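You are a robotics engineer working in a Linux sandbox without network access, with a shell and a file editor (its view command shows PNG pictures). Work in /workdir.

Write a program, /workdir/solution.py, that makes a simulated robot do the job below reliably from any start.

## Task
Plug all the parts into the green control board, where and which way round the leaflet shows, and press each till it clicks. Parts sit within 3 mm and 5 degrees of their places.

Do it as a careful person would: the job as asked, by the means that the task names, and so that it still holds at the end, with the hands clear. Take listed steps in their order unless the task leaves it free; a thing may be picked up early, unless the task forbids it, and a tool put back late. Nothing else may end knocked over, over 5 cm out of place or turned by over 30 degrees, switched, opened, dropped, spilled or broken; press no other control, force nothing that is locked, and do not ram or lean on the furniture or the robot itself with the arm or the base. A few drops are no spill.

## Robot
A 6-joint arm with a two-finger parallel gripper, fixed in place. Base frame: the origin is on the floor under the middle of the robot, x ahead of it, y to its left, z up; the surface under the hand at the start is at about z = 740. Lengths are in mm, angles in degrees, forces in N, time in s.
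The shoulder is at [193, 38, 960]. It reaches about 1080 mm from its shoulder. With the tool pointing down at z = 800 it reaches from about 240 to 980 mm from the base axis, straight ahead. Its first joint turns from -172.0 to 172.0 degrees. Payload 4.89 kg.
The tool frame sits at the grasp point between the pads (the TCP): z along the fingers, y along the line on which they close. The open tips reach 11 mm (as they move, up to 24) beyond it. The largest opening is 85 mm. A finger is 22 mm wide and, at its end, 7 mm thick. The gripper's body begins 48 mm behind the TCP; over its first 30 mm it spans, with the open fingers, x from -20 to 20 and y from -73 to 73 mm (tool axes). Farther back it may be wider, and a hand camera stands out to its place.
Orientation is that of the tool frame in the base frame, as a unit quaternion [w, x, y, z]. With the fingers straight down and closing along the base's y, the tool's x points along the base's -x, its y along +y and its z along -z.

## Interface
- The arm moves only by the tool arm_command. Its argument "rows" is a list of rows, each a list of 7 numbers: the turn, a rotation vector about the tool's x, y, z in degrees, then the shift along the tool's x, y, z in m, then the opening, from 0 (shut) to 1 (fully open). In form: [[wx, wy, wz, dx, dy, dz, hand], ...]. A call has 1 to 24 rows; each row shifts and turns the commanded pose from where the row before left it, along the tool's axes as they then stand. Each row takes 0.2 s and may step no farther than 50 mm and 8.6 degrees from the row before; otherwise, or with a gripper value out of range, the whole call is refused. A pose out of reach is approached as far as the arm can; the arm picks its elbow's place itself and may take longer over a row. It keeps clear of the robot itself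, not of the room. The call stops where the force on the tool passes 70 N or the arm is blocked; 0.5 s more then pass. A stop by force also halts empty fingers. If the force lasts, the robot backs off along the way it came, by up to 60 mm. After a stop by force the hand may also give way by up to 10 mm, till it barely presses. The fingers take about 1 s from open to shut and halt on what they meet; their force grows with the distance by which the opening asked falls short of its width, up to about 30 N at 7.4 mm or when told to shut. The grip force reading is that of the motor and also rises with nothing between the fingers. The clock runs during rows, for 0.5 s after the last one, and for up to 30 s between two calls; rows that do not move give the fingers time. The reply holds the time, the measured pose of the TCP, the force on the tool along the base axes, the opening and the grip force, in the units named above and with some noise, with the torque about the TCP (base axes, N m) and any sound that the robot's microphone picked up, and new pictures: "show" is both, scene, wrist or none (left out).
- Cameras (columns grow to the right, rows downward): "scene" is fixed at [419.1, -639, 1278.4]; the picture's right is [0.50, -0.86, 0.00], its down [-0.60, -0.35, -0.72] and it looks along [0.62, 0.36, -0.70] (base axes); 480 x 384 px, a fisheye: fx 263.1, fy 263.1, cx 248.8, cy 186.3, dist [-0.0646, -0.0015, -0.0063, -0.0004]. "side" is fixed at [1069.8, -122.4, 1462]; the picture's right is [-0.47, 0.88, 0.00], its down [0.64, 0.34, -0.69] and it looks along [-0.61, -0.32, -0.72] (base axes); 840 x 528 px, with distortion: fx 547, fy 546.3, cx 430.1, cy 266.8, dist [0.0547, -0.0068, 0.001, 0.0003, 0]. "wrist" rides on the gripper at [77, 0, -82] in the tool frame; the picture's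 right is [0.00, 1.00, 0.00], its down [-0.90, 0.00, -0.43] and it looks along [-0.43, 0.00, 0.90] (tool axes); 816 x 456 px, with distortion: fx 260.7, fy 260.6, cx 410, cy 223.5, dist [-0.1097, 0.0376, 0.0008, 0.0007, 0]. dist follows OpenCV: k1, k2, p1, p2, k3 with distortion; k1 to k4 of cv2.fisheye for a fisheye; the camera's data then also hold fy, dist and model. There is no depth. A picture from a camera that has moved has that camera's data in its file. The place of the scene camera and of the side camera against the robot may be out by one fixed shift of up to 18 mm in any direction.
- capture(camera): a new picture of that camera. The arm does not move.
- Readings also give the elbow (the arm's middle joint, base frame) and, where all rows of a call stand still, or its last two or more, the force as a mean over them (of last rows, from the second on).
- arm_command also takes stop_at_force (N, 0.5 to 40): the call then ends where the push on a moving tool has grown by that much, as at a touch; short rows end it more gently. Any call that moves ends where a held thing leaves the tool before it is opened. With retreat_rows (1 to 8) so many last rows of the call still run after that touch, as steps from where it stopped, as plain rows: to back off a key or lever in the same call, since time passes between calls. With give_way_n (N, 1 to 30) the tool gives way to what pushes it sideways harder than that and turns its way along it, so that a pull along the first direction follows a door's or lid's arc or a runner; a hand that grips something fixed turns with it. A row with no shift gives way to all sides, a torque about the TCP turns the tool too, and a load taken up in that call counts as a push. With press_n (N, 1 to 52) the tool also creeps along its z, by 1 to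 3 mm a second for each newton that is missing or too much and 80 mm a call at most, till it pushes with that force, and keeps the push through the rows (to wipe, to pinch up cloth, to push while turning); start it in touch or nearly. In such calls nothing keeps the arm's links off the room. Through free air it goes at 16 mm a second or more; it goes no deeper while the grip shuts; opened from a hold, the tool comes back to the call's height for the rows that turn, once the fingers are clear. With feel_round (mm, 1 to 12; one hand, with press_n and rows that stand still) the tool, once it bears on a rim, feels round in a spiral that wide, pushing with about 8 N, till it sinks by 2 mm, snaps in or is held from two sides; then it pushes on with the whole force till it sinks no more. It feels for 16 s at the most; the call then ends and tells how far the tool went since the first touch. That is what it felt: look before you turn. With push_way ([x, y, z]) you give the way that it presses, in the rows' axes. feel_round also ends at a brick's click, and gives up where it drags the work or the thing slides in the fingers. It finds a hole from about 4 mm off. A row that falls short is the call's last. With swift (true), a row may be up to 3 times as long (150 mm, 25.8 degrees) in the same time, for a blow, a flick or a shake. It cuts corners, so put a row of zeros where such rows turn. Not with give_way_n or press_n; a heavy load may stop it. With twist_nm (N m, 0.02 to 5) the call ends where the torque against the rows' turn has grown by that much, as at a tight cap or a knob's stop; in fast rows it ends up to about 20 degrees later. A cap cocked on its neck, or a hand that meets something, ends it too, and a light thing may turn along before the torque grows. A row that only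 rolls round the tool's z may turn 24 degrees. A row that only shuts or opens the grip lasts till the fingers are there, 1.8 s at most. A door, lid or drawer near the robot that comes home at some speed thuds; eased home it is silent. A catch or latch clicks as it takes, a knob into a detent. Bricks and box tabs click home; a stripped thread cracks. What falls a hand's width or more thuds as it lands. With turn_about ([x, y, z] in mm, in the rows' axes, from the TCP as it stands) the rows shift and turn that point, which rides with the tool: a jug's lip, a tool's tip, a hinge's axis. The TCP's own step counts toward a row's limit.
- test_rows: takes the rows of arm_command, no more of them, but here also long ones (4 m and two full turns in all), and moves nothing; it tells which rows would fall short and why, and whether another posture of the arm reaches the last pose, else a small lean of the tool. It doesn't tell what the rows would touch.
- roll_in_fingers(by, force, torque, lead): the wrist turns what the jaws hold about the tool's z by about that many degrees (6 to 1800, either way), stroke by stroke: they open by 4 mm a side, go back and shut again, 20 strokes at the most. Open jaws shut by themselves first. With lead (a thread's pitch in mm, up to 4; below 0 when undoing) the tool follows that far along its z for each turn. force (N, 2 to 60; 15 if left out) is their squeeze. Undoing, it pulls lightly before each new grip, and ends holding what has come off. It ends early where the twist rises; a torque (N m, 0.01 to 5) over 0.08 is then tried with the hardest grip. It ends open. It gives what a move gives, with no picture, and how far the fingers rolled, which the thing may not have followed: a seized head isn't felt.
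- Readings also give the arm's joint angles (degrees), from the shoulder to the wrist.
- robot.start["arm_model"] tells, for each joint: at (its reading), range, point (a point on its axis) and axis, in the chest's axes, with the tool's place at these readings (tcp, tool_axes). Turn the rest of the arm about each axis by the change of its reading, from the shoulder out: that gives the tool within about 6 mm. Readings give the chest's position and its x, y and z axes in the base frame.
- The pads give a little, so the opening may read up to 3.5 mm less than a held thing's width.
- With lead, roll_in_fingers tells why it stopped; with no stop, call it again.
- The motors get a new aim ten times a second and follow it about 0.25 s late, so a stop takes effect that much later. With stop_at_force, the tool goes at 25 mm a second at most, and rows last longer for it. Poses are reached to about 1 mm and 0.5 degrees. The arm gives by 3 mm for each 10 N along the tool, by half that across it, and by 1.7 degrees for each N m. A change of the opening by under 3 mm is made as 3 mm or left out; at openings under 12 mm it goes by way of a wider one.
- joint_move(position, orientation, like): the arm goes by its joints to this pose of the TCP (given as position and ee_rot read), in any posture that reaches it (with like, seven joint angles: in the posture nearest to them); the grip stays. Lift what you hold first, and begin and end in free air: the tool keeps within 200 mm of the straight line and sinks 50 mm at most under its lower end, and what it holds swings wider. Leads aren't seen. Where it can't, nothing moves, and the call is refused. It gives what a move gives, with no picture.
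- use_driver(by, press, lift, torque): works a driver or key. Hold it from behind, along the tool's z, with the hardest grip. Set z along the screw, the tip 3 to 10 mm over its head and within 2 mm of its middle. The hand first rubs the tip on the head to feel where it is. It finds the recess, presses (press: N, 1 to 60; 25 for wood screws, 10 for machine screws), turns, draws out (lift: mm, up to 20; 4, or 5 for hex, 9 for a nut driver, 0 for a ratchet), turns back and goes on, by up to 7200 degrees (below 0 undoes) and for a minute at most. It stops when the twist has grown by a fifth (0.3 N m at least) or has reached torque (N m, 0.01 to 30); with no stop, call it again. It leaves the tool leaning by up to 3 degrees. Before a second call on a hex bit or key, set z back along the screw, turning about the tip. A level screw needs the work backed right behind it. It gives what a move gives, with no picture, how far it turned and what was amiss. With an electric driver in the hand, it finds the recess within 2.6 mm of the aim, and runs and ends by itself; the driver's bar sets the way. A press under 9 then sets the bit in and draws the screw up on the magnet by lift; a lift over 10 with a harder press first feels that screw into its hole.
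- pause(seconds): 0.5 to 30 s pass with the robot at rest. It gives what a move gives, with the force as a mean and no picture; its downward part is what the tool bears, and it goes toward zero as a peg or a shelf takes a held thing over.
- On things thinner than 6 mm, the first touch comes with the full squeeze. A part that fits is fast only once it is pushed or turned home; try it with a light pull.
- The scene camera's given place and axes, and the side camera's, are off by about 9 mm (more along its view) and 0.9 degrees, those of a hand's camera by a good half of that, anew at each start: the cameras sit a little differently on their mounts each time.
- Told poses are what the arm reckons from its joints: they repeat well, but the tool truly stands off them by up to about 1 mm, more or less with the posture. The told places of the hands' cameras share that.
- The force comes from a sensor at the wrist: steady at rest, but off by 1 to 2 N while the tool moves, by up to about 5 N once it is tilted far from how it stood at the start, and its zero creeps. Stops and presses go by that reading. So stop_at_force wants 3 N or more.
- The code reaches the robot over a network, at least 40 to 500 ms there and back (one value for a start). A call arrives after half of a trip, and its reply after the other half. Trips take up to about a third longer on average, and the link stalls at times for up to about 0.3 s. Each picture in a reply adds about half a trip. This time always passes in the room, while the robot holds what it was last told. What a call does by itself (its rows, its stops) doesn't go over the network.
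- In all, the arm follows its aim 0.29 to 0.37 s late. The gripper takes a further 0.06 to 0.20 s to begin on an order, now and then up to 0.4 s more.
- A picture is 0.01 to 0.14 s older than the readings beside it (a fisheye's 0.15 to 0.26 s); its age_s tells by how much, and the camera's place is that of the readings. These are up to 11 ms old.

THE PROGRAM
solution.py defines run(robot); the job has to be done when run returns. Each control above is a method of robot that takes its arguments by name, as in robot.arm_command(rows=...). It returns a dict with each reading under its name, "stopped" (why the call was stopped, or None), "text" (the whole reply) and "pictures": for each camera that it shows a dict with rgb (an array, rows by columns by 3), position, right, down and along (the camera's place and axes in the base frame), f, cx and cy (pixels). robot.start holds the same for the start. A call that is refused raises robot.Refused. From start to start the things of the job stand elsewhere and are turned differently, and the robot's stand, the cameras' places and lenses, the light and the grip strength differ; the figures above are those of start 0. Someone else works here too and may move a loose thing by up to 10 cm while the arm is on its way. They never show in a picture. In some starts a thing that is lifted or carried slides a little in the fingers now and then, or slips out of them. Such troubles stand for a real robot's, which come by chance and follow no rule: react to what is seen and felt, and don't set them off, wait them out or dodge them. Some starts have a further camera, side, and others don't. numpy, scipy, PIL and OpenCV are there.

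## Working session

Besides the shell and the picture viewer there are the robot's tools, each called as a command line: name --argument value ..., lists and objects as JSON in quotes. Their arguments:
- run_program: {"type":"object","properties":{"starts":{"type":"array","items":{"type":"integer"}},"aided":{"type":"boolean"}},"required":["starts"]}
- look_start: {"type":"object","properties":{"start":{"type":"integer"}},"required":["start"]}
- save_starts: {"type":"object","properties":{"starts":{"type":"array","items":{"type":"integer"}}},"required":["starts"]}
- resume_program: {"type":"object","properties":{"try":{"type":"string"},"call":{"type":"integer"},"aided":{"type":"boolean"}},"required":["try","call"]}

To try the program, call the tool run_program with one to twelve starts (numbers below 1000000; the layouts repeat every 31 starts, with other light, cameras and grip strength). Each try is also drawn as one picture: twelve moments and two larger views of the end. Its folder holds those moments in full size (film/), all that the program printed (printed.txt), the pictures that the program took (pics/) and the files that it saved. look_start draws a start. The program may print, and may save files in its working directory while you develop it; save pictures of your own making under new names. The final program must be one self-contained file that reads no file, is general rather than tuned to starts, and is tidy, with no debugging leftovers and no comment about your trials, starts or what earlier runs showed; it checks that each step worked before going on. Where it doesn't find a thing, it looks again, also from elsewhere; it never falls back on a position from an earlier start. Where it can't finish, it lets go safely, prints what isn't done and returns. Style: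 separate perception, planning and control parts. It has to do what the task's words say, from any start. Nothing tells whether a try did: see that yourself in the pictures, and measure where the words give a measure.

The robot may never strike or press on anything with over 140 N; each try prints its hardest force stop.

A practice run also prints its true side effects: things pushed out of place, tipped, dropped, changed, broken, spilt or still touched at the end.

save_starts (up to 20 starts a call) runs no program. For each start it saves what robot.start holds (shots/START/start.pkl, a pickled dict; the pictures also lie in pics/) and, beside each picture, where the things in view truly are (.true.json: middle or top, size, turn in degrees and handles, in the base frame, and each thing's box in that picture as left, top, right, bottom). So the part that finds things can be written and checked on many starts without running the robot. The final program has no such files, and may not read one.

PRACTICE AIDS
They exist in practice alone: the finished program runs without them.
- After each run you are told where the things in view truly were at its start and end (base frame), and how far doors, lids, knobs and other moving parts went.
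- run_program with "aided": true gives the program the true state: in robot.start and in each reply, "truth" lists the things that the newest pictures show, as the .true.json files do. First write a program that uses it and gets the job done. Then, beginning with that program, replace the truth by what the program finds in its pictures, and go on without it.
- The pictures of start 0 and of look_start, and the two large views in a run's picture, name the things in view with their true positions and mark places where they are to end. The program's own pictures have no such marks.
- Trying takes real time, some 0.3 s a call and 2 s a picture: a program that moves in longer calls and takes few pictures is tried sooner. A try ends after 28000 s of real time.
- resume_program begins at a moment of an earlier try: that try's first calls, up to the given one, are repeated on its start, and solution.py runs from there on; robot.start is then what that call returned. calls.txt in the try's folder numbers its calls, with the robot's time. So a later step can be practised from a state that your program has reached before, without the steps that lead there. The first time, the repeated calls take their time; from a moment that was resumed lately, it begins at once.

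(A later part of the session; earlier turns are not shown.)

```bash
cd /workdir && cat src/d_planning.py
```

```text
# ======================================================================================
# Planning: what the arm can reach, how to grasp and regrasp, and which way to go
# ======================================================================================

HOVER = 36.0             # the hand comes and goes straight over this height
MAX_LEAN = 66.0          # of the tool from the vertical
REGRASP_COST = 5.0
SLACK = {"source": 3.0, "bench": 3.0, "pocket": 3.0, "socket": 2.0}  # of each open finger


class Kinematics:
    """The six-joint arm with its elbow up, measured from the robot's own model of it."""

    def __init__(self, start):
        model = start["arm_model"]
        points = np.array(model["point"]) + start["chest position"]
        axes = np.array(model["axis"])
        self.base = points[0]
        self.upper = norm(np.cross(points[3] - points[1], axes[1]))
        self.fore = norm(np.cross(points[4] - points[3], axes[1]))
        self.aside = (points[5] - points[0]) @ axes[1]
        self.wrist = norm(np.cross(points[6] - points[5], axes[6]))
        self.tool = (np.add(model["tcp"], start["chest position"]) - points[5]) @ axes[6]
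        self.limits = np.delete(model["range"], 2, 0) + (6, -6)
        self.limits[2, 0], self.limits[4] = 12, (24, 156)  # clear of the singular postures

    def solve(self, tools, leeway=0.0):
        """Joint angles (NaN out of reach) and the centres of balls that cover wrist and forearm."""
        x, z = tools[:, :3, 0], tools[:, :3, 2]
        centre = tools[:, :3, 3] - self.tool * z - self.base
        swing = np.arctan2(centre[:, 1], centre[:, 0]) - np.arcsin(
            np.minimum(self.aside / norm(centre[:, :2], axis=1), 1))
        ahead = np.c_[np.cos(swing), np.sin(swing), 0 * swing]
        left = np.cross(UP, ahead)
        link = unit(np.cross(z, left))
        pitch = np.arctan2(-link[:, 2], (link * ahead).sum(1))
        end = centre - self.wrist * link - self.aside * left
        reach, height = (end * ahead).sum(1), end[:, 2]
        bend = np.arccos(np.clip((reach ** 2 + height ** 2 - self.upper ** 2 - self.fore ** 2)
                                 / (2 * self.upper * self.fore), -1, 1))
        lift = np.arctan2(reach, height) - np.arctan2(self.fore * np.sin(bend),
                                                      self.upper + self.fore * np.cos(bend))
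        joints = np.degrees(np.c_[swing, lift, bend, lift + bend - pitch,
                                  np.arccos(np.clip((z * left).sum(1), -1, 1)),
                                  np.arctan2((x * np.cross(link, z)).sum(1), -(x * link).sum(1))])
        beyond = (joints < self.limits[:, 0] - leeway) | (joints > self.limits[:, 1] + leeway)
        inward = np.minimum(reach + 80, norm(tools[:, :2, 3] - self.base[:2], axis=1)) < 280 - 5 * leeway
        joints[beyond.any(1) | inward] = np.nan
        elbow = self.upper * (np.sin(lift)[:, None] * ahead + np.cos(lift)[:, None] * UP)
        balls = [centre + 55 * z, centre, centre - 25 * z, centre - 50 * link,
                 centre - (self.wrist + 20) * link, end + 70 * left, end - 15 * left,
                 0.8 * end + 0.2 * elbow, 0.6 * end + 0.4 * elbow]
        return joints, np.stack(balls, 1) + self.base

    def forward(self, joints):
        swing, lift, bend, first, second, roll = joints.T
        return (shift(*self.base) @ turn("z", swing) @ turn("y", lift) @ shift(z=self.upper)
                @ turn("y", bend) @ shift(0, self.aside, self.fore) @ turn("y", -first)
                @ shift(self.wrist) @ turn("x", 90 - second) @ turn("y", 180) @ turn("z", roll)
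                @ shift(z=self.tool))


class Relief:
    """The height of the obstacles over each spot of the bench."""

    def __init__(self, frame, cell, reach, solids=(), points=np.zeros((0, 3))):
        self.to_grid = np.diag([1 / cell, 1 / cell, 1, 1]) @ shift(reach, reach) @ inverse(frame)
        self.cell = cell
        heights = np.zeros((int(2 * reach / cell),) * 2, np.float32)
        x, y, z = np.clip(apply(self.to_grid, points), 0, len(heights) - 1).T
        heights[np.int32(y + 0.5), np.int32(x + 0.5)] = z
        for corners in sorted((apply(self.to_grid, solid.corners) for solid in solids),
                              key=lambda corners: corners[:, 2].max()):
            outline = cv2.convexHull(np.int32(corners[:, :2] * 16))
            cv2.fillConvexPoly(heights, outline, float(corners[:, 2].max()), shift=4)
        self.grown = {0: heights}

    def clearances(self, tools, points, margin):
        """For each tool pose, the heights of its points over all that is within margin of them."""
        if margin not in self.grown:
            size = 2 * int(round(margin / self.cell)) + 1
            self.grown[margin] = cv2.dilate(
                self.grown[0], cv2.getStructuringElement(cv2.MORPH_ELLIPSE, (size, size)))
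        heights = self.grown[margin]
        placed = spread(np.float32(self.to_grid @ tools), np.float32(points))
        cells = np.clip(placed[..., :2] + 0.5, 0, len(heights) - 1).astype(np.int32)
        return placed[..., 2] - heights[cells[..., 1], cells[..., 0]]

    def clearance(self, tools, points, margin):
        return self.clearances(tools, points, margin).min(1)

    def arm_is_clear(self, balls):
        return self.clearance(np.eye(4)[None], balls, 52) > 54


@cache
def finger_points(opening, slack):
    """Points on both fingers' lower ends, at this opening and with slack more on each side."""
    points = [Shape(finger(width)[:2], spacing=3.5).edge_samples[0]
              for width in (opening, min(opening + 2 * slack, FULL_OPENING))]
    points = np.vstack([points[0][points[0][:, 1] < opening / 2 + 1], finger(opening)[0].corners,
                        points[1][points[1][:, 1] > opening / 2 + slack + 1]])
    return np.vstack([points, points * (1, -1, 1)])


@cache
def body_points(opening):
    """Points on the rest of the hand."""
    links = finger(opening)[2:]
    solids = [*links, *[link.moved(turn("z", 180)) for link in links], *PALM, CAMERA_BODY]
    return np.vstack([solid.corners for solid in solids]
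                     + [Shape([CAMERA_BODY], spacing=9).edge_samples[0]])


def open_width(width, role):
    """How far the fingers open round a part. To less than 14 mm they don't go directly."""
    return max(width + 2 * SLACK[role], 14.0)


def hover_over(tool, height=HOVER):
    """The tool drawn back upward, in the plane of its pads."""
    closing = tool[:3, 1]
    return shift(*height * unit(UP - closing[2] * closing)) @ tool


# ---- grasps ----

@dataclass
class Grasps:
    """Ways to hold one kind of part."""

    tools: np.ndarray        # tool poses in the part's frame
    widths: np.ndarray
    costs: np.ndarray        # high for small patches of contact, far from the part's middle
    press_costs: np.ndarray  # high where pressing the part home would turn it in the fingers

    def __getitem__(self, chosen):
        return Grasps(*[values[chosen] for values in vars(self).values()])


class Faces:
    """What two pads that close along one of a part's axes can touch of it."""

    STEP = 0.7

    def __init__(self, kind, axis):
        self.kind, self.closing = kind, np.eye(3)[axis]
        shape = kind.shape
        ranges = [np.arange(low + 0.3, high, self.STEP) for low, high in zip(shape.low, shape.high)]
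        ranges[axis] = [0.0]
        points = np.array(list(product(*ranges)))
        depths = []
        for side in (1, -1):
            source = shape.middle + 4000 * side * self.closing
            depths.append(source @ self.closing * side - shape.cast(source, unit(points - source))[0])
        solid = np.isfinite(depths).all(0)
        self.points, self.depths = points[solid], np.array(depths)[:, solid]

    def hold(self, tip, approach):
        """Width, middle along the closing axis, cost and press cost of pads that end at tip."""
        offsets = self.points - tip
        covered = ((np.abs(offsets @ np.cross(self.closing, approach)) < PAD_WIDTH / 2 - 0.7)
                   & (offsets @ approach < -0.7) & (offsets @ approach > -PAD_LENGTH))
        if not covered.any():
            return None
        depths = self.depths[:, covered]
        outer = depths.max(1)
        patches = [self.points[covered][touching] for touching in depths > outer[:, None] - 0.45]
        low = np.max([patch.min(0) for patch in patches], 0) - 1.6
        high = np.min([patch.max(0) for patch in patches], 0) + 1.6
        patch = min((patch[((patch > low) & (patch < high)).all(1)] for patch in patches), key=len)
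        if len(patch) * self.STEP ** 2 < 8 or (outer < self.depths.max(1) - 1.0).any():
            return None
        centre, size = patch.mean(0), np.sqrt(patch.var(0).sum())
        lever = np.cross(centre - self.kind.mass_centre, self.closing)
        bite = ((tip - patch) @ approach).max()
        cost = (3.2 / size) ** 2 + (norm(lever) / 9) ** 2 + (3.2 / bite) ** 4
        overhang = np.cross(centre, self.closing)[2]
        return outer.sum(), (outer[0] - outer[1]) / 2, cost, (overhang / size) ** 2 + 0.5 * cost


@cache
def grasps_of(kind):
    found = []
    for axis in (0, 2) if kind.symmetry > 2 else (0, 1, 2):
        faces = Faces(kind, axis)
        for pitch in np.arange(0, 360, 5.0):
            approach = Rotation.from_rotvec(np.radians(pitch) * faces.closing).apply(
                np.roll(faces.closing, 1))
            across = np.cross(faces.closing, approach)
            middle = kind.mass_centre @ approach
            for aside, depth in product((-9, -4.5, 0, 4.5, 9), np.arange(middle - 6.4, middle + 10, 1.3)):
                tip = depth * approach + (kind.mass_centre @ across + aside) * across
                held = faces.hold(tip, approach)
                if held is None or held[2] > 5:
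                    continue
                width, offset, cost, press_cost = held
                tool = pose(np.c_[across, faces.closing, approach],
                            tip + offset * faces.closing - fingertip(width) * approach)
                for side in (tool, tool @ turn("z", 180)):
                    found.append((side, width, cost + (aside / 12) ** 2, press_cost))
    return Grasps(*map(np.array, zip(*found)))


@dataclass(eq=False)
class Station:
    """A pose at which a part lies, or at which it may be put."""

    pose: np.ndarray
    role: str                # "source", "bench", "pocket" or "socket"
    cost: float = 0.0
    seat: tuple = None       # of a socket


class Planner:
    """Plans the handling of one part, in one state of the scene."""

    def __init__(self, kinematics, scene, kind, without=None):
        self.kinematics, self.scene, self.kind = kinematics, scene, kind
        solids = scene.obstacles(without)
        self.fine = Relief(scene.bench, 0.5, WORK_RADIUS + 40, solids)
        self.coarse = Relief(scene.bench, 4.0, 900, solids)
        self.clutter = Relief(scene.bench, 1.0, WORK_RADIUS + 40, points=scene.clutter)

    def costs(self, tools, widths, role, thorough=True):
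        """What it costs to stand at each of these tool poses; inf where the arm can't."""
        costs = np.full(len(tools), np.inf)
        lean = angle_between(tools[:, :3, 2], -UP)
        tips = tools[:, 2, 3] + fingertip(widths) * tools[:, 2, 2] - np.abs(tools[:, 2, 0]) * 11
        index = np.flatnonzero((lean < MAX_LEAN) & (tips > self.scene.bench[2, 3] + 0.8))
        joints, balls = self.kinematics.solve(tools[index])
        above, _ = self.kinematics.solve(shift(z=HOVER + 10) @ tools[index])
        fits = np.isfinite(joints + above).all(1) & self.coarse.arm_is_clear(balls)
        fits &= self.coarse.clearance(tools[index], CAMERA_BODY.corners, 4) > 6
        index, joints = index[fits], joints[fits]
        camera_low = np.maximum(-tools[index, 2, 0], 0)
        costs[index] = ((lean[index] / 50) ** 2 + 3 * camera_low ** 4 + (14 / joints[:, 2]) ** 2
                        + (np.abs(joints[:, 5]) / 175) ** 12)
        openings = np.ceil(widths[index] * 2) / 2
        for opening in np.unique(openings) if thorough else ():
            chosen = index[openings == opening]
            slack = (open_width(opening, role) - opening) / 2 if role else 0.0
            fingers = finger_points(opening, slack)
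            body = self.coarse.clearance(tools[chosen], body_points(opening + 2 * slack), 8)
            tight = self.fine.clearance(tools[chosen], fingers, 0.5)
            roomy = self.fine.clearance(tools[chosen], fingers, 3)
            tangled = self.clutter.clearances(tools[chosen], fingers, 2) < 0
            costs[chosen] += np.where((body > 5) & (tight > 0.8), 0, np.inf)
            costs[chosen] += (1.5 * (roomy < 0.8) + 0.7 / np.maximum(tight, 0.8) + 4 / np.maximum(body, 5)
                              + np.sqrt(tangled.sum(1)) * 2)
        return costs

    def options(self, station, grasps, thorough=True):
        """For each grasp, its least cost at the station and the part's pose for that."""
        poses = np.array([station.pose @ twin for twin in self.kind.twins])
        costs = np.array([self.costs(at @ grasps.tools, grasps.widths, station.role, thorough)
                          for at in poses])
        if station.role == "socket":
            costs += grasps.press_costs
        return costs.min(0), poses[costs.argmin(0)]

    def first_leg(self, first_grasps, first_costs, goals):
        """The cheapest way to begin toward a goal, with regrasps on the way where it takes them.

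        Returns the index of the first grasp and the station to go to, or None.
        """
        arrive = np.array([self.options(goal, first_grasps)[0] + goal.cost for goal in goals])
        total = first_costs + arrive
        if total.min() < first_costs.min() + REGRASP_COST + 3:
            chosen, grasp = np.unravel_index(total.argmin(), total.shape)
            return grasp, goals[chosen]
        grasps, stations = grasps_of(self.kind), goals + self.stops()
        is_goal = np.arange(len(stations)) < len(goals)
        extra = np.array([station.cost for station in stations])
        arrive, onward = (np.array([self.options(s, held, s in goals)[0] for s in stations])
                          for held in (first_grasps, grasps))
        checked = is_goal.copy()
        while True:
            remaining, following = np.where(is_goal, extra, np.inf), np.full(len(stations), -1)
            for _ in range(3):
                holding = onward + remaining[:, None]
                leaving = onward + grasps.costs + holding.min(0)
                better = ~is_goal & (leaving.min(1) + REGRASP_COST + extra < remaining)
                following[better] = holding.argmin(0)[leaving.argmin(1)][better]
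                remaining[better] = (leaving.min(1) + REGRASP_COST + extra)[better]
            total = first_costs + arrive + remaining[:, None]
            chosen, grasp = np.unravel_index(total.argmin(), total.shape)
            if not np.isfinite(total[chosen, grasp]):
                return None
            chain = [chosen]
            while following[chain[-1]] >= 0:
                chain.append(following[chain[-1]])
            if checked[chain].all():
                return grasp, stations[chosen]
            for index in np.array(chain)[~checked[chain]]:
                arrive[index] = self.options(stations[index], first_grasps)[0]
                onward[index] = self.options(stations[index], grasps)[0]
                checked[index] = True

    def plan_pick(self, part, goals):
        """A grasp (one of Grasps), the tool's pose for it and where to take the part; or None."""
        grasps = grasps_of(self.kind)
        costs, poses = self.options(Station(part.pose, "source"), grasps)
        usable = np.flatnonzero(np.isfinite(costs))
        leg = self.first_leg(grasps[usable], (costs + grasps.costs)[usable], goals) if len(usable) else None
        if leg is None:
            return None
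        best = usable[leg[0]]
        return grasps[[best]], poses[best] @ grasps.tools[best], self.plan_put(grasps[[best]], [leg[1]])

    def plan_put(self, grasp, stations):
        """The best of the stations for a part that is held so, turned to suit the hand; or None."""
        best, least = None, np.inf
        for station in stations:
            (cost,), (at,) = self.options(station, grasp)
            if cost + station.cost < least:
                best, least = replace(station, pose=at), cost + station.cost
        return best

    def plan_press(self, at):
        """The pose in which the shut fingertips stand just over the part's top, or None."""
        leans = [turn(axis, degrees) for axis in "xy" for degrees in range(-40, 41, 10)]
        tools = np.array([at @ turn("z", yaw) @ turn("y", 180) @ lean
                          for yaw in range(0, 360, 90) for lean in leans])
        pad = finger(0.0)[0].corners
        tips = spread(tools, np.vstack([pad, pad * (1, -1, 1)]))
        lowest = tips[..., 2:] < tips[..., 2:].min(1, keepdims=True) + 1
        top = apply(at, (self.kind.shape.high[2] + 2) * UP)
        tools[:, :3, 3] += top - (tips * lowest).sum(1) / lowest.sum(1)
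        costs = self.costs(shift(z=-10) @ tools, np.zeros(len(tools)), None)
        return tools[costs.argmin()] if np.isfinite(costs.min()) else None

    def sockets(self):
        return [Station(self.scene.board @ shift(*seat), "socket", 3.0 * rank, seat)
                for rank, seat in enumerate(self.scene.free_seats(self.kind))]

    def free_spots(self, count=3, avoid=None):
        """Frames on the bench with room all round, well within the arm's reach."""
        points = self.scene.bench_points
        frames = np.array([shift(*point) for point in points])
        room = sum((relief.clearance(frames, np.zeros((1, 3)), margin) > -0.5) * 1.0
                   for relief, margin in ((self.coarse, 48), (self.coarse, 64), (self.coarse, 88),
                                          (self.clutter, 25), (self.clutter, 35)))
        worth = room - (norm(points[:, :2] - self.kinematics.base[:2], axis=1) / 200 - 3.2) ** 2
        worth[self.coarse.clearance(frames, np.zeros((1, 3)), 32) < -0.5] = -np.inf
        if avoid is not None:
            worth[norm(points - avoid, axis=1) < 130] = -np.inf
        spots = []
        while len(spots) < count and np.isfinite(worth.max()):
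            spots.append(frames[worth.argmax()])
            worth[norm(points - points[worth.argmax()], axis=1) < 110] = -np.inf
        return spots

    def rests_at(self, spots):
        """The steady ways to set the part down at these spots."""
        yaws = np.arange(0, 360 if self.kind.symmetry <= 2 else 1, 30)
        return [Station(spot @ turn("z", yaw) @ rest, "bench", 25 / tipping + 0.3 * rank)
                for (rank, spot), (rest, tipping), yaw in product(enumerate(spots), self.kind.rests, yaws)
                if tipping > 13 and np.abs(rest[2, :3]).max() > 0.995]

    def stops(self):
        """Where the part can be put down for a new grasp: on the bench, or in the holder."""
        stations = self.rests_at(self.free_spots(2))
        if self.scene.holder is not None:
            for (x, y, z), side in product(self.kind.pockets, (1, -1)):
                at = self.scene.holder @ shift(x, side * y, z) @ turn("z", 90 - 90 * side)
                if self.fine.clearance(at[None], self.kind.shape.corners * (1, 1, 0), 3)[0] > -12:
                    stations.append(Station(at, "pocket", 2.0))
        return stations


# ---- viewpoints and routes ----

class Navigator:
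    """Finds poses and ways in free air, for the hand at one opening with what it carries."""

    def __init__(self, kinematics, scene, opening, load=np.zeros((0, 3))):
        self.kinematics = kinematics
        unknown = LEAFLET_TOP + 10 if scene.leaflet is None else 24
        blanket = box(3000, 3000, 0, unknown, "table").moved(scene.bench)
        self.relief = Relief(scene.bench, 4.0, 900, scene.obstacles() + [blanket])
        opening = float(np.ceil(opening))
        self.points = np.vstack([finger_points(opening, 0.0)[::3], body_points(opening), load])

    def survey(self, tools, leeway=0.0):
        """For each tool pose: the joint angles, and the hand's clearance; -inf where the arm can't."""
        joints, balls = self.kinematics.solve(tools, leeway)
        possible = np.isfinite(joints).all(1) & self.relief.arm_is_clear(balls)
        clearance = np.full(len(tools), -np.inf)
        clearance[possible] = self.relief.clearance(tools[possible], self.points, 8)
        return joints, clearance

    def viewpoint(self, target, distance, current, earlier=()):
        """A tool pose nearby from which the camera sees the target, and not as the earlier views."""
        tilt, azimuth, roll = np.array([(0, 0, roll) for roll in range(0, 360, 15)] + list(
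            product((12, 24, 36, 48, 60), range(0, 360, 30), range(0, 360, 20)))).T
        aims = shift(*target) @ turn("z", azimuth) @ turn("y", tilt) @ turn("z", roll - azimuth)
        scales = (1.0, 1.2, 1.5, 2.0)
        cameras = np.vstack([aims @ shift(z=distance * scale) @ turn("x", 180 - 15) for scale in scales])
        tools = cameras @ inverse(CAMERA)
        joints, clearance = self.survey(tools)
        here = self.kinematics.solve(current[None], 10)[0]
        costs = (np.tile((tilt / 30) ** 2, len(scales)) + np.repeat(scales, len(tilt)) * 6
                 + np.nan_to_num(np.abs(joints - here).max(1)) / 120 + (20 / joints[:, 2]) ** 2)
        for view in earlier:
            sights = angle_between(cameras[:, :3, 3] - target, view.origin - target)
            sides = angle_between(cameras[:, :3, 0], view.pose[:3, 0])
            costs += 3 * np.exp(-(sights / 30) ** 2) + 1.5 * np.exp(-(sides / 50) ** 2)
        costs[clearance < 15] = np.inf
        return tools[costs.argmin()] if np.isfinite(costs.min()) else None

    def risen(self, tool):
        """The tool raised straight up until it is free to go sideways, or as far as it gets."""
        tools = np.array([shift(z=height) @ tool for height in range(0, 330, 5)])
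        joints, clearance = self.survey(tools, 4)
        reachable = np.logical_and.accumulate(np.isfinite(joints).all(1))
        return tools[np.where(reachable, np.minimum(clearance, 6), -np.inf).argmax()]

    def route(self, start, goal):
        """Closely spaced tool poses from over the start to over the goal, or None."""
        ends = np.array([self.risen(start), self.risen(goal)])
        joints, clearance = self.survey(ends, 5)
        if not np.isfinite(joints).all():
            return None
        shares = np.linspace(0, 1, 121)[:, None]
        bump = np.sin(np.pi * shares) ** 0.7
        wanted = min(5, clearance.min() - 1) + min(12, gap(*ends)[0] / 15) * bump[:, 0] ** 2
        postures = joints[0] + shares * (joints[1] - joints[0])
        for lift, straight in product((0, 15, 35, 70, 120, 200, 300), (True, False)):
            if straight:
                tools = self.kinematics.forward(postures)
                tools[:, :3, 3] = (1 - shares) * ends[0, :3, 3] + shares * ends[1, :3, 3] + lift * bump * UP
            else:
                tools = self.kinematics.forward(postures - lift / 12 * bump * (0, 1, 0, 1, 0, 0))
            angles, clearance = self.survey(tools, 5)
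            if (clearance > wanted).all() and np.abs(np.diff(angles, axis=0)).max() < 8:
                return tools
        return None
```

run_program --starts '[0,3,5,8]' --aided true

```text
start 0: the program ran to its end; ended at 367 s after 166 calls; force stops 0; side effects: none; picture: runs/013_start0/film.png
truly, at the start (base frame, mm): carrier board middle [656.0, -517.0, 759.0], turned -173.0 degrees; processor module middle [451.0, -514.0, 749.0], turned 1.0 degrees; motor driver middle [385.0, -300.0, 751.0], turned 58.0 degrees; motor driver middle [448.0, -558.0, 751.0], turned 5.0 degrees; radio module middle [632.0, -294.0, 749.0], turned -60.0 degrees; relay middle [499.0, -564.0, 748.0], turned -149.0 degrees; relay middle [455.0, -349.0, 748.0], turned -121.0 degrees; terminal block middle [425.0, -420.0, 746.0], turned -64.0 degrees; terminal block middle [829.0, -357.0, 746.0], turned -14.0 degrees; blade fuse middle [481.0, -425.0, 743.0], turned 94.0 degrees; display module middle [845.0, -512.0, 749.0], turned 103.0 degrees; buzzer middle [428.0, -298.0, 749.0], turned 80.0 degrees; distance sensor middle [790.0, -291.0, 747.0], turned -137.0 degrees; speed knob middle [462.0, -608.0, 748.0], turned -5.0 degrees; yellow plug middle [180.0, -366.0, 766.0], turned 0.0 degrees; blue plug middle [180.0, -406.0, 766.0], turned 0.0 degrees
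truly, at the end (base frame, mm): carrier board middle [656.0, -516.0, 759.0], turned -173.0 degrees; processor module middle [671.0, -515.0, 767.0], turned -173.0 degrees; motor driver middle [616.0, -521.0, 768.0], turned -172.0 degrees; motor driver middle [578.0, -526.0, 768.0], turned -173.0 degrees; radio module middle [632.0, -294.0, 749.0], turned -60.0 degrees; relay middle [499.0, -564.0, 748.0], turned -149.0 degrees; relay middle [455.0, -349.0, 748.0], turned -121.0 degrees; terminal block middle [425.0, -420.0, 746.0], turned -64.0 degrees; terminal block middle [829.0, -357.0, 746.0], turned -14.0 degrees; blade fuse middle [481.0, -425.0, 743.0], turned 94.0 degrees; display module middle [845.0, -512.0, 749.0], turned 103.0 degrees; buzzer middle [428.0, -298.0, 749.0], turned 80.0 degrees; distance sensor middle [790.0, -291.0, 747.0], turned -137.0 degrees; speed knob middle [462.0, -608.0, 748.0], turned -5.0 degrees; parts holder middle [640.0, -356.0, 748.0], turned -180.0 degrees; yellow lead middle [283.0, -346.0, 748.0]
e commanded pose is now the 
   #127 t287.4 {'press_n': 20.0} heard=snap went=None F=[-2.7, 4.4, 21.0] w=16.8 :: None
  v26 pressed True [ 0.46 -1.59  0.02] [-0.94  0.28 -0.47] [0.7, -0.4, 0.3]
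  v26 pull 1.50 3.12 0.00
  v26 pull 3 6.13 0.00
== radio module call 136 t 300.4
  v28 study radio module [ev 2110 c 0.83 o 0.75 q 0.63 f 0.46] up [ 0.  1. -0.] moved 0.46
radio module: there is no way to grasp it
  v30 study radio module [ev 2029 c 0.84 o 0.76 q 0.64 f 0.45] up [-0.  1. -0.] moved 0.37
radio module: there is no way to grasp it
  v32 study radio module [ev 1833 c 0.84 o 0.75 q 0.63 f 0.46] up [-0.  1. -0.] moved 0.51
radio module: there is no way to grasp it
  v34 study radio module [ev 1905 c 0.80 o 0.82 q 0.65 f 0.45] up [ 0.  1. -0.] moved 0.63
radio module: there is no way to grasp it
  v36 study radio module [ev 1925 c 0.83 o 0.79 q 0.66 f 0.37] up [-0.  1. -0.] moved 0.64
radio module: there is no way to grasp it
  v38 study radio module [ev 1497 c 0.74 o 0.75 q 0.56 f 0.51] up [ 0.  1. -0.] moved 0.51
radio module: there is no way to grasp it
.
.
.
.
.
.
.
.
.
.
.
.
.
.
.
.
.
.
.
.
.
.
.
.
.
.
.
.
.
.
.
.
.
.
.
.
.
.
.
.
.
.
.
.
.
.
.
.
.
.
.
.
.
.
.
.
.
.
.
.
.
.
.
.
.
.
.
.
.
.
.
.
.
.
.
.
.
.
.
.
.
.
.
.
.
.
.
.
.
.
.
.
.
.
.
.
.
.
.
.
.
.
.
.
.
.
.
.
.
.
.
.
.
.
.
.
.
.
.
.
.
.
.
.
.
.
.
.
.
.
.
.
.
.
.
.
.
.
.
.
.
.
.
.
.
.
.
.
.
.
.
.
.
.
.
.
.
.
.
.
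.
.
.
.
.
.
.
.
.
.
.
.
.
.
.
.
.
.
.
.
.
.
.
.
.
.
.
.
.
.
.
.
.
.
.
.
.
.
.
.
.
.
.
.
.
.
.
.
.
.
.
.
.
.
.
.
.
.
.
.
.
.
.
.
.
.
.
.
.
.
.
.
.
.
.
.
.
.
.
.
.
.
.
.
.
.
.
.
.
.
.
.
.
.
.
.
.
.
.
.
.
.
.
.
.
.
.
.
.
.
.
.
.
.
.
.
.
.
.
.
.
.
.
.
.
.
.
.
.
.
.
.
.
.
.
.
.
.
.
.
.
.
.
.
.
.
.
.
.
.
.
.
.
.
.
.
.
.
.
.
.
.
.
.
.
.
.
.
.
.
.
.
.
.
.
.
.
.
.
.
.
.
.
.
.
.
.
.
.
.
.
.
.
.
.
.
.
.
.
.
.
.
.
.
.
.
.
.
.
.
.
.
.
.
.
.
.
.
.
.
.
.
.
.
.
.
.
.
.
.
.
.
.
.
.
.
.
.
.
.
.
.
.
.
.
.
.
.
.
.
.
.
.
.
.
.
.
.
.
.
.
.
.
.
.
.
.
.
.
.
.
.
.
.
.
.
.
.
.
.
.
.
.
.
.
.
.
.
.
.
.
.
.
.
.
.
.
.
.
.
.
.
.
.
.
.
.
.
.
.
.
.
.
.
.
.
.
.
.
.
.
.
.
.
.
.
.
.
.
.
.
.
.
.
.
.
.
.
.
.
.
.
.
.
.
.
.
.
.
.
.
.
.
.
.
.
.
.
.
.
.
.
.
.
.
.
.
.
.
.
.
.
.
.
.
.
.
.
.
.
.
.
.
.
.
.
.
.
.
.
.
.
.
.
.
.
.
.
.
.
.
.
.
.
.
.
.
.
.
.
.
.
.
.
.
.
.
.
.
.
.
.
.
.
.
.
.
.
.
.
.
.
.
.
.
.
.
.
.
.
.
.
.
.
.
.
.
.
.
.
.
.
.
.
.
.
.
.
.
.
.
.
.
.
.
.
.
.
.
.
.
.
.
.
.
.
.
.
.
.
.
.
.
.
.
.
.
.
.
.
.
.
.
.
.
.
.
.
.
.
.
.
.
.
.
.
.
.
.
.
.
.
.
.
.
.
.
.
.
.
.
.
.
.
.
.
.
.
.
.
.
.
.
.
.
.
.
.
.
.

mem MB 430
cpu 68
DONE 3

start 3: the program crashed; ended at 319 s after 148 calls; force stops 0; side effects: none; picture: runs/013_start3/film.png
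truly, at the start (base frame, mm): carrier board middle [446.0, 640.0, 759.0], turned -90.0 degrees; processor module middle [445.0, 841.0, 749.0], turned 35.0 degrees; motor driver middle [397.0, 786.0, 751.0], turned -161.0 degrees; motor driver middle [309.0, 443.0, 751.0], turned 6.0 degrees; radio module middle [294.0, 785.0, 749.0], turned -139.0 degrees; relay middle [228.0, 608.0, 748.0], turned 87.0 degrees; relay middle [221.0, 654.0, 748.0], turned -172.0 degrees; terminal block middle [272.0, 500.0, 746.0], turned 22.0 degrees; terminal block middle [245.0, 725.0, 746.0], turned 116.0 degrees; blade fuse middle [286.0, 849.0, 743.0], turned 138.0 degrees; display module middle [225.0, 814.0, 749.0], turned 161.0 degrees; buzzer middle [492.0, 788.0, 749.0], turned -89.0 degrees; distance sensor middle [422.0, 475.0, 747.0], turned 97.0 degrees; speed knob middle [506.0, 465.0, 748.0], turned -26.0 degrees; parts holder middle [306.0, 640.0, 748.0], turned -90.0 degrees; blue lead middle [376.0, 282.0, 748.0]
truly, at the end (base frame, mm): carrier board middle [446.0, 640.0, 759.0], turned -90.0 degrees; processor module middle [446.0, 655.0, 767.0], turned -90.0 degrees; motor driver middle [446.0, 562.0, 768.0], turned -90.0 degrees; motor driver middle [446.0, 600.0, 768.0], turned -90.0 degrees; radio module middle [294.0, 785.0, 749.0], turned -139.0 degrees; relay middle [228.0, 608.0, 748.0], turned 87.0 degrees; relay middle [221.0, 654.0, 748.0], turned -172.0 degrees; terminal block middle [272.0, 500.0, 746.0], turned 22.0 degrees; terminal block middle [245.0, 725.0, 746.0], turned 116.0 degrees; blade fuse middle [286.0, 849.0, 743.0], turned 138.0 degrees; display module middle [225.0, 814.0, 749.0], turned 161.0 degrees; buzzer middle [492.0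, 788.0, 749.0], turned -89.0 degrees; distance sensor middle [422.0, 475.0, 747.0], turned 97.0 degrees; speed knob middle [506.0, 465.0, 748.0], turned -26.0 degrees; parts holder middle [306.0, 640.0, 748.0], turned -90.0 degrees

.
.
.
.
.
.
.
.
.
.
.
.
.
.
.
.
.
.
.
.
.
.
.
.
.
.
.
.
.
.
.
.
.
.
.
.
.
.
.
.
.
.
.
.
.
.
.
.
.
.
.
.
.
.
.
.
.
.
.
.
.
.
.
.
.
.
.
.
.
.
.
.
.
.
.
.
.
.
.
.
.
.
.
.
.
.
.
.
.
.
.
.
.
.
.
.
.
.
.
.
.
.
.
.
.
.
.
.
.
.
.
.
.
.
.
.
.
.
.
.
.
.
.
.
.
.
.
.
.
.
.
.
.
.
.
.
.
.
.
.
.
.
.
.
.
.
.
.
.
.
.
.
.
.
.
.
.
.
.
.
.
.
.
.
.
.
.
.
.
.
.
.
.
.
.
.
.
.
.
.
.
.
.
.
.
.
.
.
.
.
.
.
.
.
.
.
.
.
.
.
.
.
.
.
.
.
.
.
.
.
.
.
.
.
.
.
.
.
.
.
.
.
.
.
.
.
.
.
.
.
.
.
.
.
.
.
.
.
.
.
.
.
.
.
.
.
.
.
.
.
.
.
.
.
.
.
.
.
.
.
.
.
.
.
.
.
.
.
.
.
.
.
.
.
.
.
.
.
.
.
.
.
.
.
.
.
.
.
.
.
.
.
.
.
.
.
.
.
.
.
.
.
.
.
.
.
.
.
.
.
.
.
.
.
.
.
.
.
.
.
.
.
.
.
.
.
.
.
.
.
.
.
.
.
.
.
.
.
.
.
.
.
.
.
.
.
.
.
.
.
.
.
.
.
.
.
.
.
.
.
.
.
.
.
.
.
.
.
.
.
.
.
.
.
.
.
.
.
.
.
.
.
.
.
.
.
.
.
.
.
.
.
.
.
.
.
.
.
.
.
.
.
.
.
.
.
.
.
.
.
.
.
.
.
.
.
.
.
.
.
.
.
.
.
.
.
.
.
.
.
.
.
.
.
.
.
.
.
.
.
.
.
.
.
.
.
.
.
.
.
.
.
.
.
.
.
.
.
.
.
.
.
.
.
.
.
.
.
.
.
.
.
.
.
.
.
.
.
.
.
.
.
.
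.
.
.
.
.
.
.
.
.
.
.
.
.
.
.
.
.
.
.
.
.
.
.
.
.
.
.
.
.
.
.
.
.
.
.
.
.
.
.
.
.
.
.
.
.
.
.
.
.
.
.
.
.
.
.
.
.
.
.
.
.
.
.
.
.
.
.
.
.
.
.
.
.
.
.
.
.
.
.
.
.
.
.
.
.
.
.
.
.
.
.
.
.
.
.
.
.
.
.
.
.
.
.
.
.
.
.
.
.
.
.
.
.
.
.
.
.
.
.
.
.
.
.
.
.
.
.
.
.
.
.
.
.
.
.
.
.
.
.
.
.
.
.
.
.
.
.
.
.
.
.
.
.
.
.
.
.
.
.
.
.
.
.
.
.
.
.
.
.
.
.
.
.
.
.
.
.
.
.
.
.
.
.
.
.
.
.
.
.
.
.
.
.
.
.
.
.
.
.
.
.
.
.
.
.
.

mem MB 473
cpu 70
DONE 3
Traceback (most recent call last):
  File "solution.py", line 2374, in run
    done.append(fitter.fit(kind))
                ~~~~~~~~~~^^^^^^
  File "solution.py", line 2119, in fit
    self.handle(kind)
    ~~~~~~~~~~~^^^^^^
  File "solution.py", line 2140, in handle
    self.make_room(part)
    ~~~~~~~~~~~~~~^^^^^^
  File "solution.py", line 2149, in make_room
    plan = planner.plan_pick(other, planner.rests_at(planner.free_spots(avoid=part.middle)))
  File "solution.py", line 1554, in plan_pick
    leg = self.first_leg(grasps[usable], (costs + grasps.costs)[usable], goals) if len(usable) else None
          ~~~~~~~~~~~~~~^^^^^^^^^^^^^^^^^^^^^^^^^^^^^^^^^^^^^^^^^^^^^^^^^^^^^^^
  File "solution.py", line 1517, in first_leg
    total = first_costs + arrive
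            ~~~~~~~~~~~~^~~~~~~~
ValueError: operands could not be broadcast together with shapes (30,) (0,)

start 5: the program ran to its end; ended at 1744 s after 589 calls; force stops 0; side effects: cb radio0 on the floor; picture: runs/013_start5/film.png
truly, at the start (base frame, mm): carrier board middle [690.0, -534.0, 759.0], turned -179.0 degrees; processor module middle [717.0, -344.0, 749.0], turned 23.0 degrees; motor driver middle [443.0, -380.0, 751.0], turned -146.0 degrees; motor driver middle [642.0, -355.0, 751.0], turned -176.0 degrees; radio module middle [837.0, -404.0, 749.0], turned 84.0 degrees; relay middle [505.0, -691.0, 748.0], turned 39.0 degrees; relay middle [821.0, -348.0, 748.0], turned -98.0 degrees; terminal block middle [504.0, -523.0, 746.0], turned 59.0 degrees; terminal block middle [489.0, -347.0, 746.0], turned 53.0 degrees; blade fuse middle [899.0, -395.0, 743.0], turned -94.0 degrees; display module middle [845.0, -564.0, 749.0], turned 96.0 degrees; buzzer middle [855.0, -467.0, 749.0], turned -131.0 degrees; distance sensor middle [537.0, -407.0, 747.0], turned 120.0 degrees; speed knob middle [562.0, -653.0, 748.0], turned 16.0 degrees; blue plug middle [230.0, -496.0, 766.0], turned 0.0 degrees; blue plug middle [230.0, -456.0, 766.0], turned 0.0 degrees
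truly, at the end (base frame, mm): carrier board middle [688.0, -534.0, 759.0], turned -179.0 degrees; processor module middle [703.0, -534.0, 767.0], turned -179.0 degrees; motor driver middle [648.0, -535.0, 768.0], turned -179.0 degrees; motor driver middle [610.0, -535.0, 768.0], turned -179.0 degrees; radio module middle [428.0, -331.0, 9.0], turned 43.0 degrees; relay middle [505.0, -691.0, 748.0], turned 39.0 degrees; relay middle [821.0, -348.0, 748.0], turned -98.0 degrees; terminal block middle [504.0, -523.0, 746.0], turned 59.0 degrees; terminal block middle [489.0, -347.0, 746.0], turned 53.0 degrees; blade fuse middle [450.0, -461.0, 743.0], turned -151.0 degrees; display module middle [845.0, -564.0, 749.0], turned 96.0 degrees; buzzer middle [855.0, -467.0, 749.0], turned -131.0 degrees; distance sensor middle [537.0, -407.0, 747.0], turned 120.0 degrees; speed knob middle [562.0, -653.0, 748.0], turned 16.0 degrees; yellow plug middle [230.0, -376.0, 766.0], turned 0.0 degrees; yellow plug middle [230.0, -416.0, 766.0], turned 0.0 degrees
le [ev 441 c 0.36 o 0.10 q 0.04 f 0.40] up [ 0.58 -0.32  0.75] moved 40.65
  v174 study radio module [ev 1122 c 0.41 o 0.09 q 0.04 f 0.40] up [ 0.12  0.56 -0.82] moved 5.06
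  v175 study radio module [ev 1477 c 0.50 o 0.12 q 0.06 f 0.40] up [ 0.27  0.24 -0.93] moved 9.95
  v176 board [0. 0. 0. 0.] 0
  v177 refind [ 0.03 -0.13 -0.58  0.07] 12
  v182 found radio module [ 241.15 -201.5   761.54] [ev 1969 c 0.77 o 0.29 q 0.22 f 0.40]
  v184 study radio module [ev 617 c 0.66 o 0.35 q 0.23 f 0.40] up [ 0.25  0.12 -0.96] moved 25.09
  v185 study radio module [ev 646 c 0.68 o 0.46 q 0.31 f 0.40] up [ 0.14  0.04 -0.99] moved 24.04
radio module: there is no way to grasp it
  v187 study radio module [ev 449 c 0.61 o 0.28 q 0.17 f 0.40] up [-0.26 -0.14  0.96] moved 36.12
  v188 study radio module [ev 358 c 0.41 o 0.15 q 0.06 f 0.40] up [ 0.7  -0.03  0.72] moved 25.67
  v189 study radio module [ev 213 c 0.27 o 0.08 q 0.02 f 0.40] up [0. 0. 1.] moved 25.67
  v190 board [0. 0. 0. 0.] 0
  v191 refind [-0.02 -0.2   0.14  0.04] 12
radio module: the arm falls short of its aim
.
.
.
.
.
.
.
.
.
.
.
.
.
.
.
.
.
.
.
.
.
.
.
.
.
.
.
.
.
.
.
.
.
.
.
.
.
.
.
.
.
.
.
.
.
.
.
.
.
.
.
.
.
.
.
.
.
.
.
.
.
.
.
.
.
.
.
.
.
.
.
.
.
.
.
.
.
.
.
.
.
.
.
.
.
.
.
.
.
.
.
.
.
.
.
.
.
.
.
.
.
.
.
.
.
.
.
.
.
.
.
.
.
.
.
.
.
.
.
.
.
.
.
.
.
.
.
.
.
.
.
.
.
.
.
.
.
.
.
.
.
.
.
.
.
.
.
.
.
.
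.
.
.
.
.
.
.
.
.
.
.
.
.
.
.
.
.
.
.
.
.
.
.
.
.
.
.
.
.
.
.
.
.
.
.
.
.
.
.
.
.
.
.
.
.
.
.
.
.
.
.
.
.
.
.
.
.
.
.
.
.
.
.
.
.
.
.
.
.
.
.
.
.
.
.
.
.
.
.
.
.
.
.
.
.
.
.
.
.
.
.
.
.
.
.
.
.
.
.
.
.
.
.
.
.
.
.
.
.
.
.
.
.
.
.
.
.
.
.
.
.
.
.
.
.
.
.
.
.
.
.
.
.
.
.
.
.
.
.
.
.
.
.
.
.
.
.
.
.
.
.
.
.
.
.
.
.
.
.
.
.
.
.
.
.
.
.
.
.
.
.
.
.
.
.
.
.
.
.
.
.
.
.
.
.
.
.
.
.
.
.
.
.
.
.
.
.
.
.
.
.
.
.
.
.
.
.
.
.
.
.
.
.
.
.
.
.
.
.
.
.
.
.
.
.
.
.
.
.
.
.
.
.
.
.
.
.
.
.
.
.
.
.
.
.
.
.
.
.
.
.
.
.
.
.
.
.
.
.
.
.
.
.
.
.
.
.
.
.
.
.
.
.
.
.
.
.
.
.
.
.
.
.
.
.
.
.
.
.
.
.
.
.
.
.
.
.
.
.
.
.
.
.
.
.
.
.
.
.
.
.
.
.
.
.
.
.
.
.
.
.
.
.
.
.
.
.
.
.
.
.
.
.
.
.
.
.
.
.
.
.
.
.
.
.
.
.
.
.
.
.
.
.
.
.
.
.
.
.
.
.
.
.
.
.
.
.
.
.
.
.
.
.
.
.
.
.
.
.
.
.
.
.
.
.
.
.
.
.
.
.
.
.
.
.
.
.
.
.
.
.
.
.
.
.
.
.
.
.
.
.
.
.
.
.
.
.
.
.
.
.
.
.
.
.
.
.
.
.
.
.
.
.
.
.
.
.
.
.
.
.
.
.
.
.
.
.
.
.
.
.
.
.
.
.
.
.
.
.
.
.
.
.
.
.
.
.
.
.
.
.
.
.
.
.
.
.
.
.
.
.
.
.
.
.
.
.
.
.
.
.
.
.
.
.
.
.
.
.
.
.
.
.
.
.
.
.
.
.
.
.
.
.
.
.
.
.
.
.
.
.
.
.
.
.
.
.
.
.
.
.
.
.
.
.
.
.
.
.
.
.
.
.
.
.
.
.
.
.
.

mem MB 472
cpu 541
DONE 3

start 8: the program ran to its end; ended at 1042 s after 582 calls; force stops 0; side effects: none; picture: runs/013_start8/film.png
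truly, at the start (base frame, mm): carrier board middle [778.0, -482.0, 759.0], turned 176.0 degrees; processor module middle [726.0, -302.0, 749.0], turned 177.0 degrees; motor driver middle [572.0, -345.0, 751.0], turned -47.0 degrees; motor driver middle [590.0, -301.0, 751.0], turned -23.0 degrees; radio module middle [933.0, -401.0, 749.0], turned -75.0 degrees; relay middle [605.0, -517.0, 748.0], turned 170.0 degrees; relay middle [512.0, -545.0, 748.0], turned -113.0 degrees; terminal block middle [509.0, -361.0, 746.0], turned 68.0 degrees; terminal block middle [955.0, -293.0, 746.0], turned -120.0 degrees; blade fuse middle [579.0, -402.0, 743.0], turned -167.0 degrees; display module middle [897.0, -334.0, 749.0], turned 173.0 degrees; buzzer middle [717.0, -626.0, 749.0], turned 115.0 degrees; distance sensor middle [825.0, -277.0, 747.0], turned -133.0 degrees; speed knob middle [498.0, -476.0, 748.0], turned 95.0 degrees
truly, at the end (base frame, mm): carrier board middle [778.0, -482.0, 759.0], turned 176.0 degrees; processor module middle [793.0, -484.0, 767.0], turned 176.0 degrees; motor driver middle [738.0, -479.0, 768.0], turned 176.0 degrees; motor driver middle [700.0, -476.0, 768.0], turned 175.0 degrees; radio module middle [852.0, -488.0, 771.0], turned 176.0 degrees; relay middle [696.0, -524.0, 769.0], turned -5.0 degrees; relay middle [732.0, -527.0, 769.0], turned -4.0 degrees; terminal block middle [810.0, -533.0, 768.0], turned -4.0 degrees; terminal block middle [850.0, -536.0, 768.0], turned -4.0 degrees; blade fuse middle [771.0, -530.0, 769.0], turned -5.0 degrees; display module middle [809.0, -441.0, 767.0], turned 176.0 degrees; buzzer middle [859.0, -443.0, 766.0], turned 141.0 degrees; distance sensor middle [712.0, -432.0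, 772.0], turned 176.0 degrees; speed knob middle [760.0, -435.0, 774.0], turned -144.0 degrees; parts holder middle [740.0, -356.0, 748.0], turned -180.0 degrees; control board leaflet middle [713.0, -776.0, 873.0], turned 174.0 degrees
 pressed True [-0.05 -0.07  0.08] [-0.04 -0.43 -1.1 ] [3.5, -0.9, 2.0]
  v89 pull 1.50 2.79 0.00
  v89 pull 3 7.21 0.00
== speed knob call 545 t 977.7
  v91 study speed knob [ev 1487 c 0.81 o 0.75 q 0.61 f 0.40] up [-0. -0.  1.] moved 0.85
  v91 plan speed knob socket [19.22] [0.85] [0.42] lean 0.10 then 0.00 tips 4.16
  v92 confirm [ 0.04  0.02  0.   -0.17 -0.16  0.12] [ev 1534 c 0.77 o 0.90 q 0.69 f 0.40]
  v92 touch 4.28 None
  v92 grip 18.90 19.22 [-0.2, 0.6, 1.1] [ 0.3  -0.13 -0.1   0.24  0.15  0.03]
  v93 TRUE-held d(tool) [-0.17  0.32 -0.8 ] tilt 0 vs 0.3 yaw 95.0 vs -36.0
  v94 TRUE-held d(tool) [-0.53  0.64 -0.88] tilt 0 vs 0.3 yaw -143.0 vs 85.6
  v94 in hand 0.00 [0. 0. 0.] 0.47689566 down [-0.  0.  1.]
  v94 board [ 0.09  0.07 -0.4  -0.87] 7
  v94 enter [-0.29 -0.4   1.7 ] [0.2, 0.3, 1.8]
  v94 enter [-0.29 -0.4   1.7 ] [0.2, 0.3, 1.8]
   #569 t1021.9 {'press_n': 20.0} heard=snap went=None F=[-4.7, 3.8, 20.0] w=18.9 :: None
  v94 pressed True [0.11 0.01 0.05] [-0.19  0.1   0.5 ] [-0.7, 0.4, 1.3]
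  v94 pull 1.50 2.34 0.00
  v94 pull 3 8.12 0.00
.
.
.
.
.
.
.
.
.
.
.
.
.
.
.
.
.
.
.
.
.
.
.
.
.
.
.
.
.
.
.
.
.
.
.
.
.
.
.
.
.
.
.
.
.
.
.
.
.
.
.
.
.
.
.
.
.
.
.
.
.
.
.
.
.
.
.
.
.
.
.
.
.
.
.
.
.
.
.
.
.
.
.
.
.
.
.
.
.
.
.
.
.
.
.
.
.
.
.
.
.
.
.
.
.
.
.
.
.
.
.
.
.
.
.
.
.
.
.
.
.
.
.
.
.
.
.
.
.
.
.
.
.
.
.
.
.
.
.
.
.
.
.
.
.
.
.
.
.
.
.
.
.
.
.
.
.
.
.
.
.
.
.
.
.
.
.
.
.
.
.
.
.
.
.
.
.
.
.
.
.
.
.
.
.
.
.
.
.
.
.
.
.
.
.
.
.
.
.
.
.
.
.
.
.
.
.
.
.
.
.
.
.
.
.
.
.
.
.
.
.
.
.
.
.
.
.
.
.
.
.
.
.
.
.
.
.
.
.
.
.
.
.
.
.
.
.
.
.
.
.
.
.
.
.
.
.
.
.
.
.
.
.
.
.
.
.
.
.
.
.
.
.
.
.
.
.
.
.
.
.
.
.
.
.
.
.
.
.
.
.
.
.
.
.
.
.
.
.
.
.
.
.
.
.
.
.
.
.
.
.
.
.
.
.
.
.
.
.
.
.
.
.
.
.
.
.
.
.
.
.
.
.
.
.
.
.
.
.
.
.
.
.
.
.
.
.
.
.
.
.
.
.
.
.
.
.
.
.
.
.
.
.
.
.
.
.
.
.
.
.
.
.
.
.
.
.
.
.
.
.
.
.
.
.
.
.
.
.
.
.
.
.
.
.
.
.
.
.
.
.
.
.
.
.
.
.
.
.
.
.
.
.
.
.
.
.
.
.
.
.
.
.
.
.
.
.
.
.
.
.
.
.
.
.
.
.
.
.
.
.
.
.
.
.
.
.
.
.
.
.
.
.
.
.
.
.
.
.
.
.
.
.
.
.
.
.
.
.
.
.
.
.
.
.
.
.
.
.
.
.
.
.
.
.
.
.
.
.
.
.
.
.
.
.
.
.
.
.
.
.
.
.
.
.
.
.
.
.
.
.
.
.
.
.
.
.
.
.
.
.
.
.
.
.
.
.
.
.
.
.
.
.
.
.
.
.
.
.
.
.
.
.
.
.
.
.
.
.
.
.
.
.
.
.
.
.
.
.
.
.
.
.
.
.
.
.
.
.
.
.
.
.
.
.
.
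.
.
.
.
.
.
.
.
.
.
.
.
.
.
.
.
.
.
.
.
.
.
.
.
.
.
.
.
.
.
.
.
.
.
.
.
.
.
.
.
.
.
.
.
.
.
.
.
.
.
.
.
.
.
.
.
.
.
.
.
.
.
.
.
.
.
.
.
.
.
.
.
.
.
.
.
.
.
.
.
.
.
.
.
.
.
.
.
.
.
.
.
.
.
.
.
.
.
.
.
.
.
.
.
.
.
.
.
.
.
.
.
.
.
.
.
.
.
.
.
.
.
.
.

mem MB 449
cpu 121
DONE 13
```

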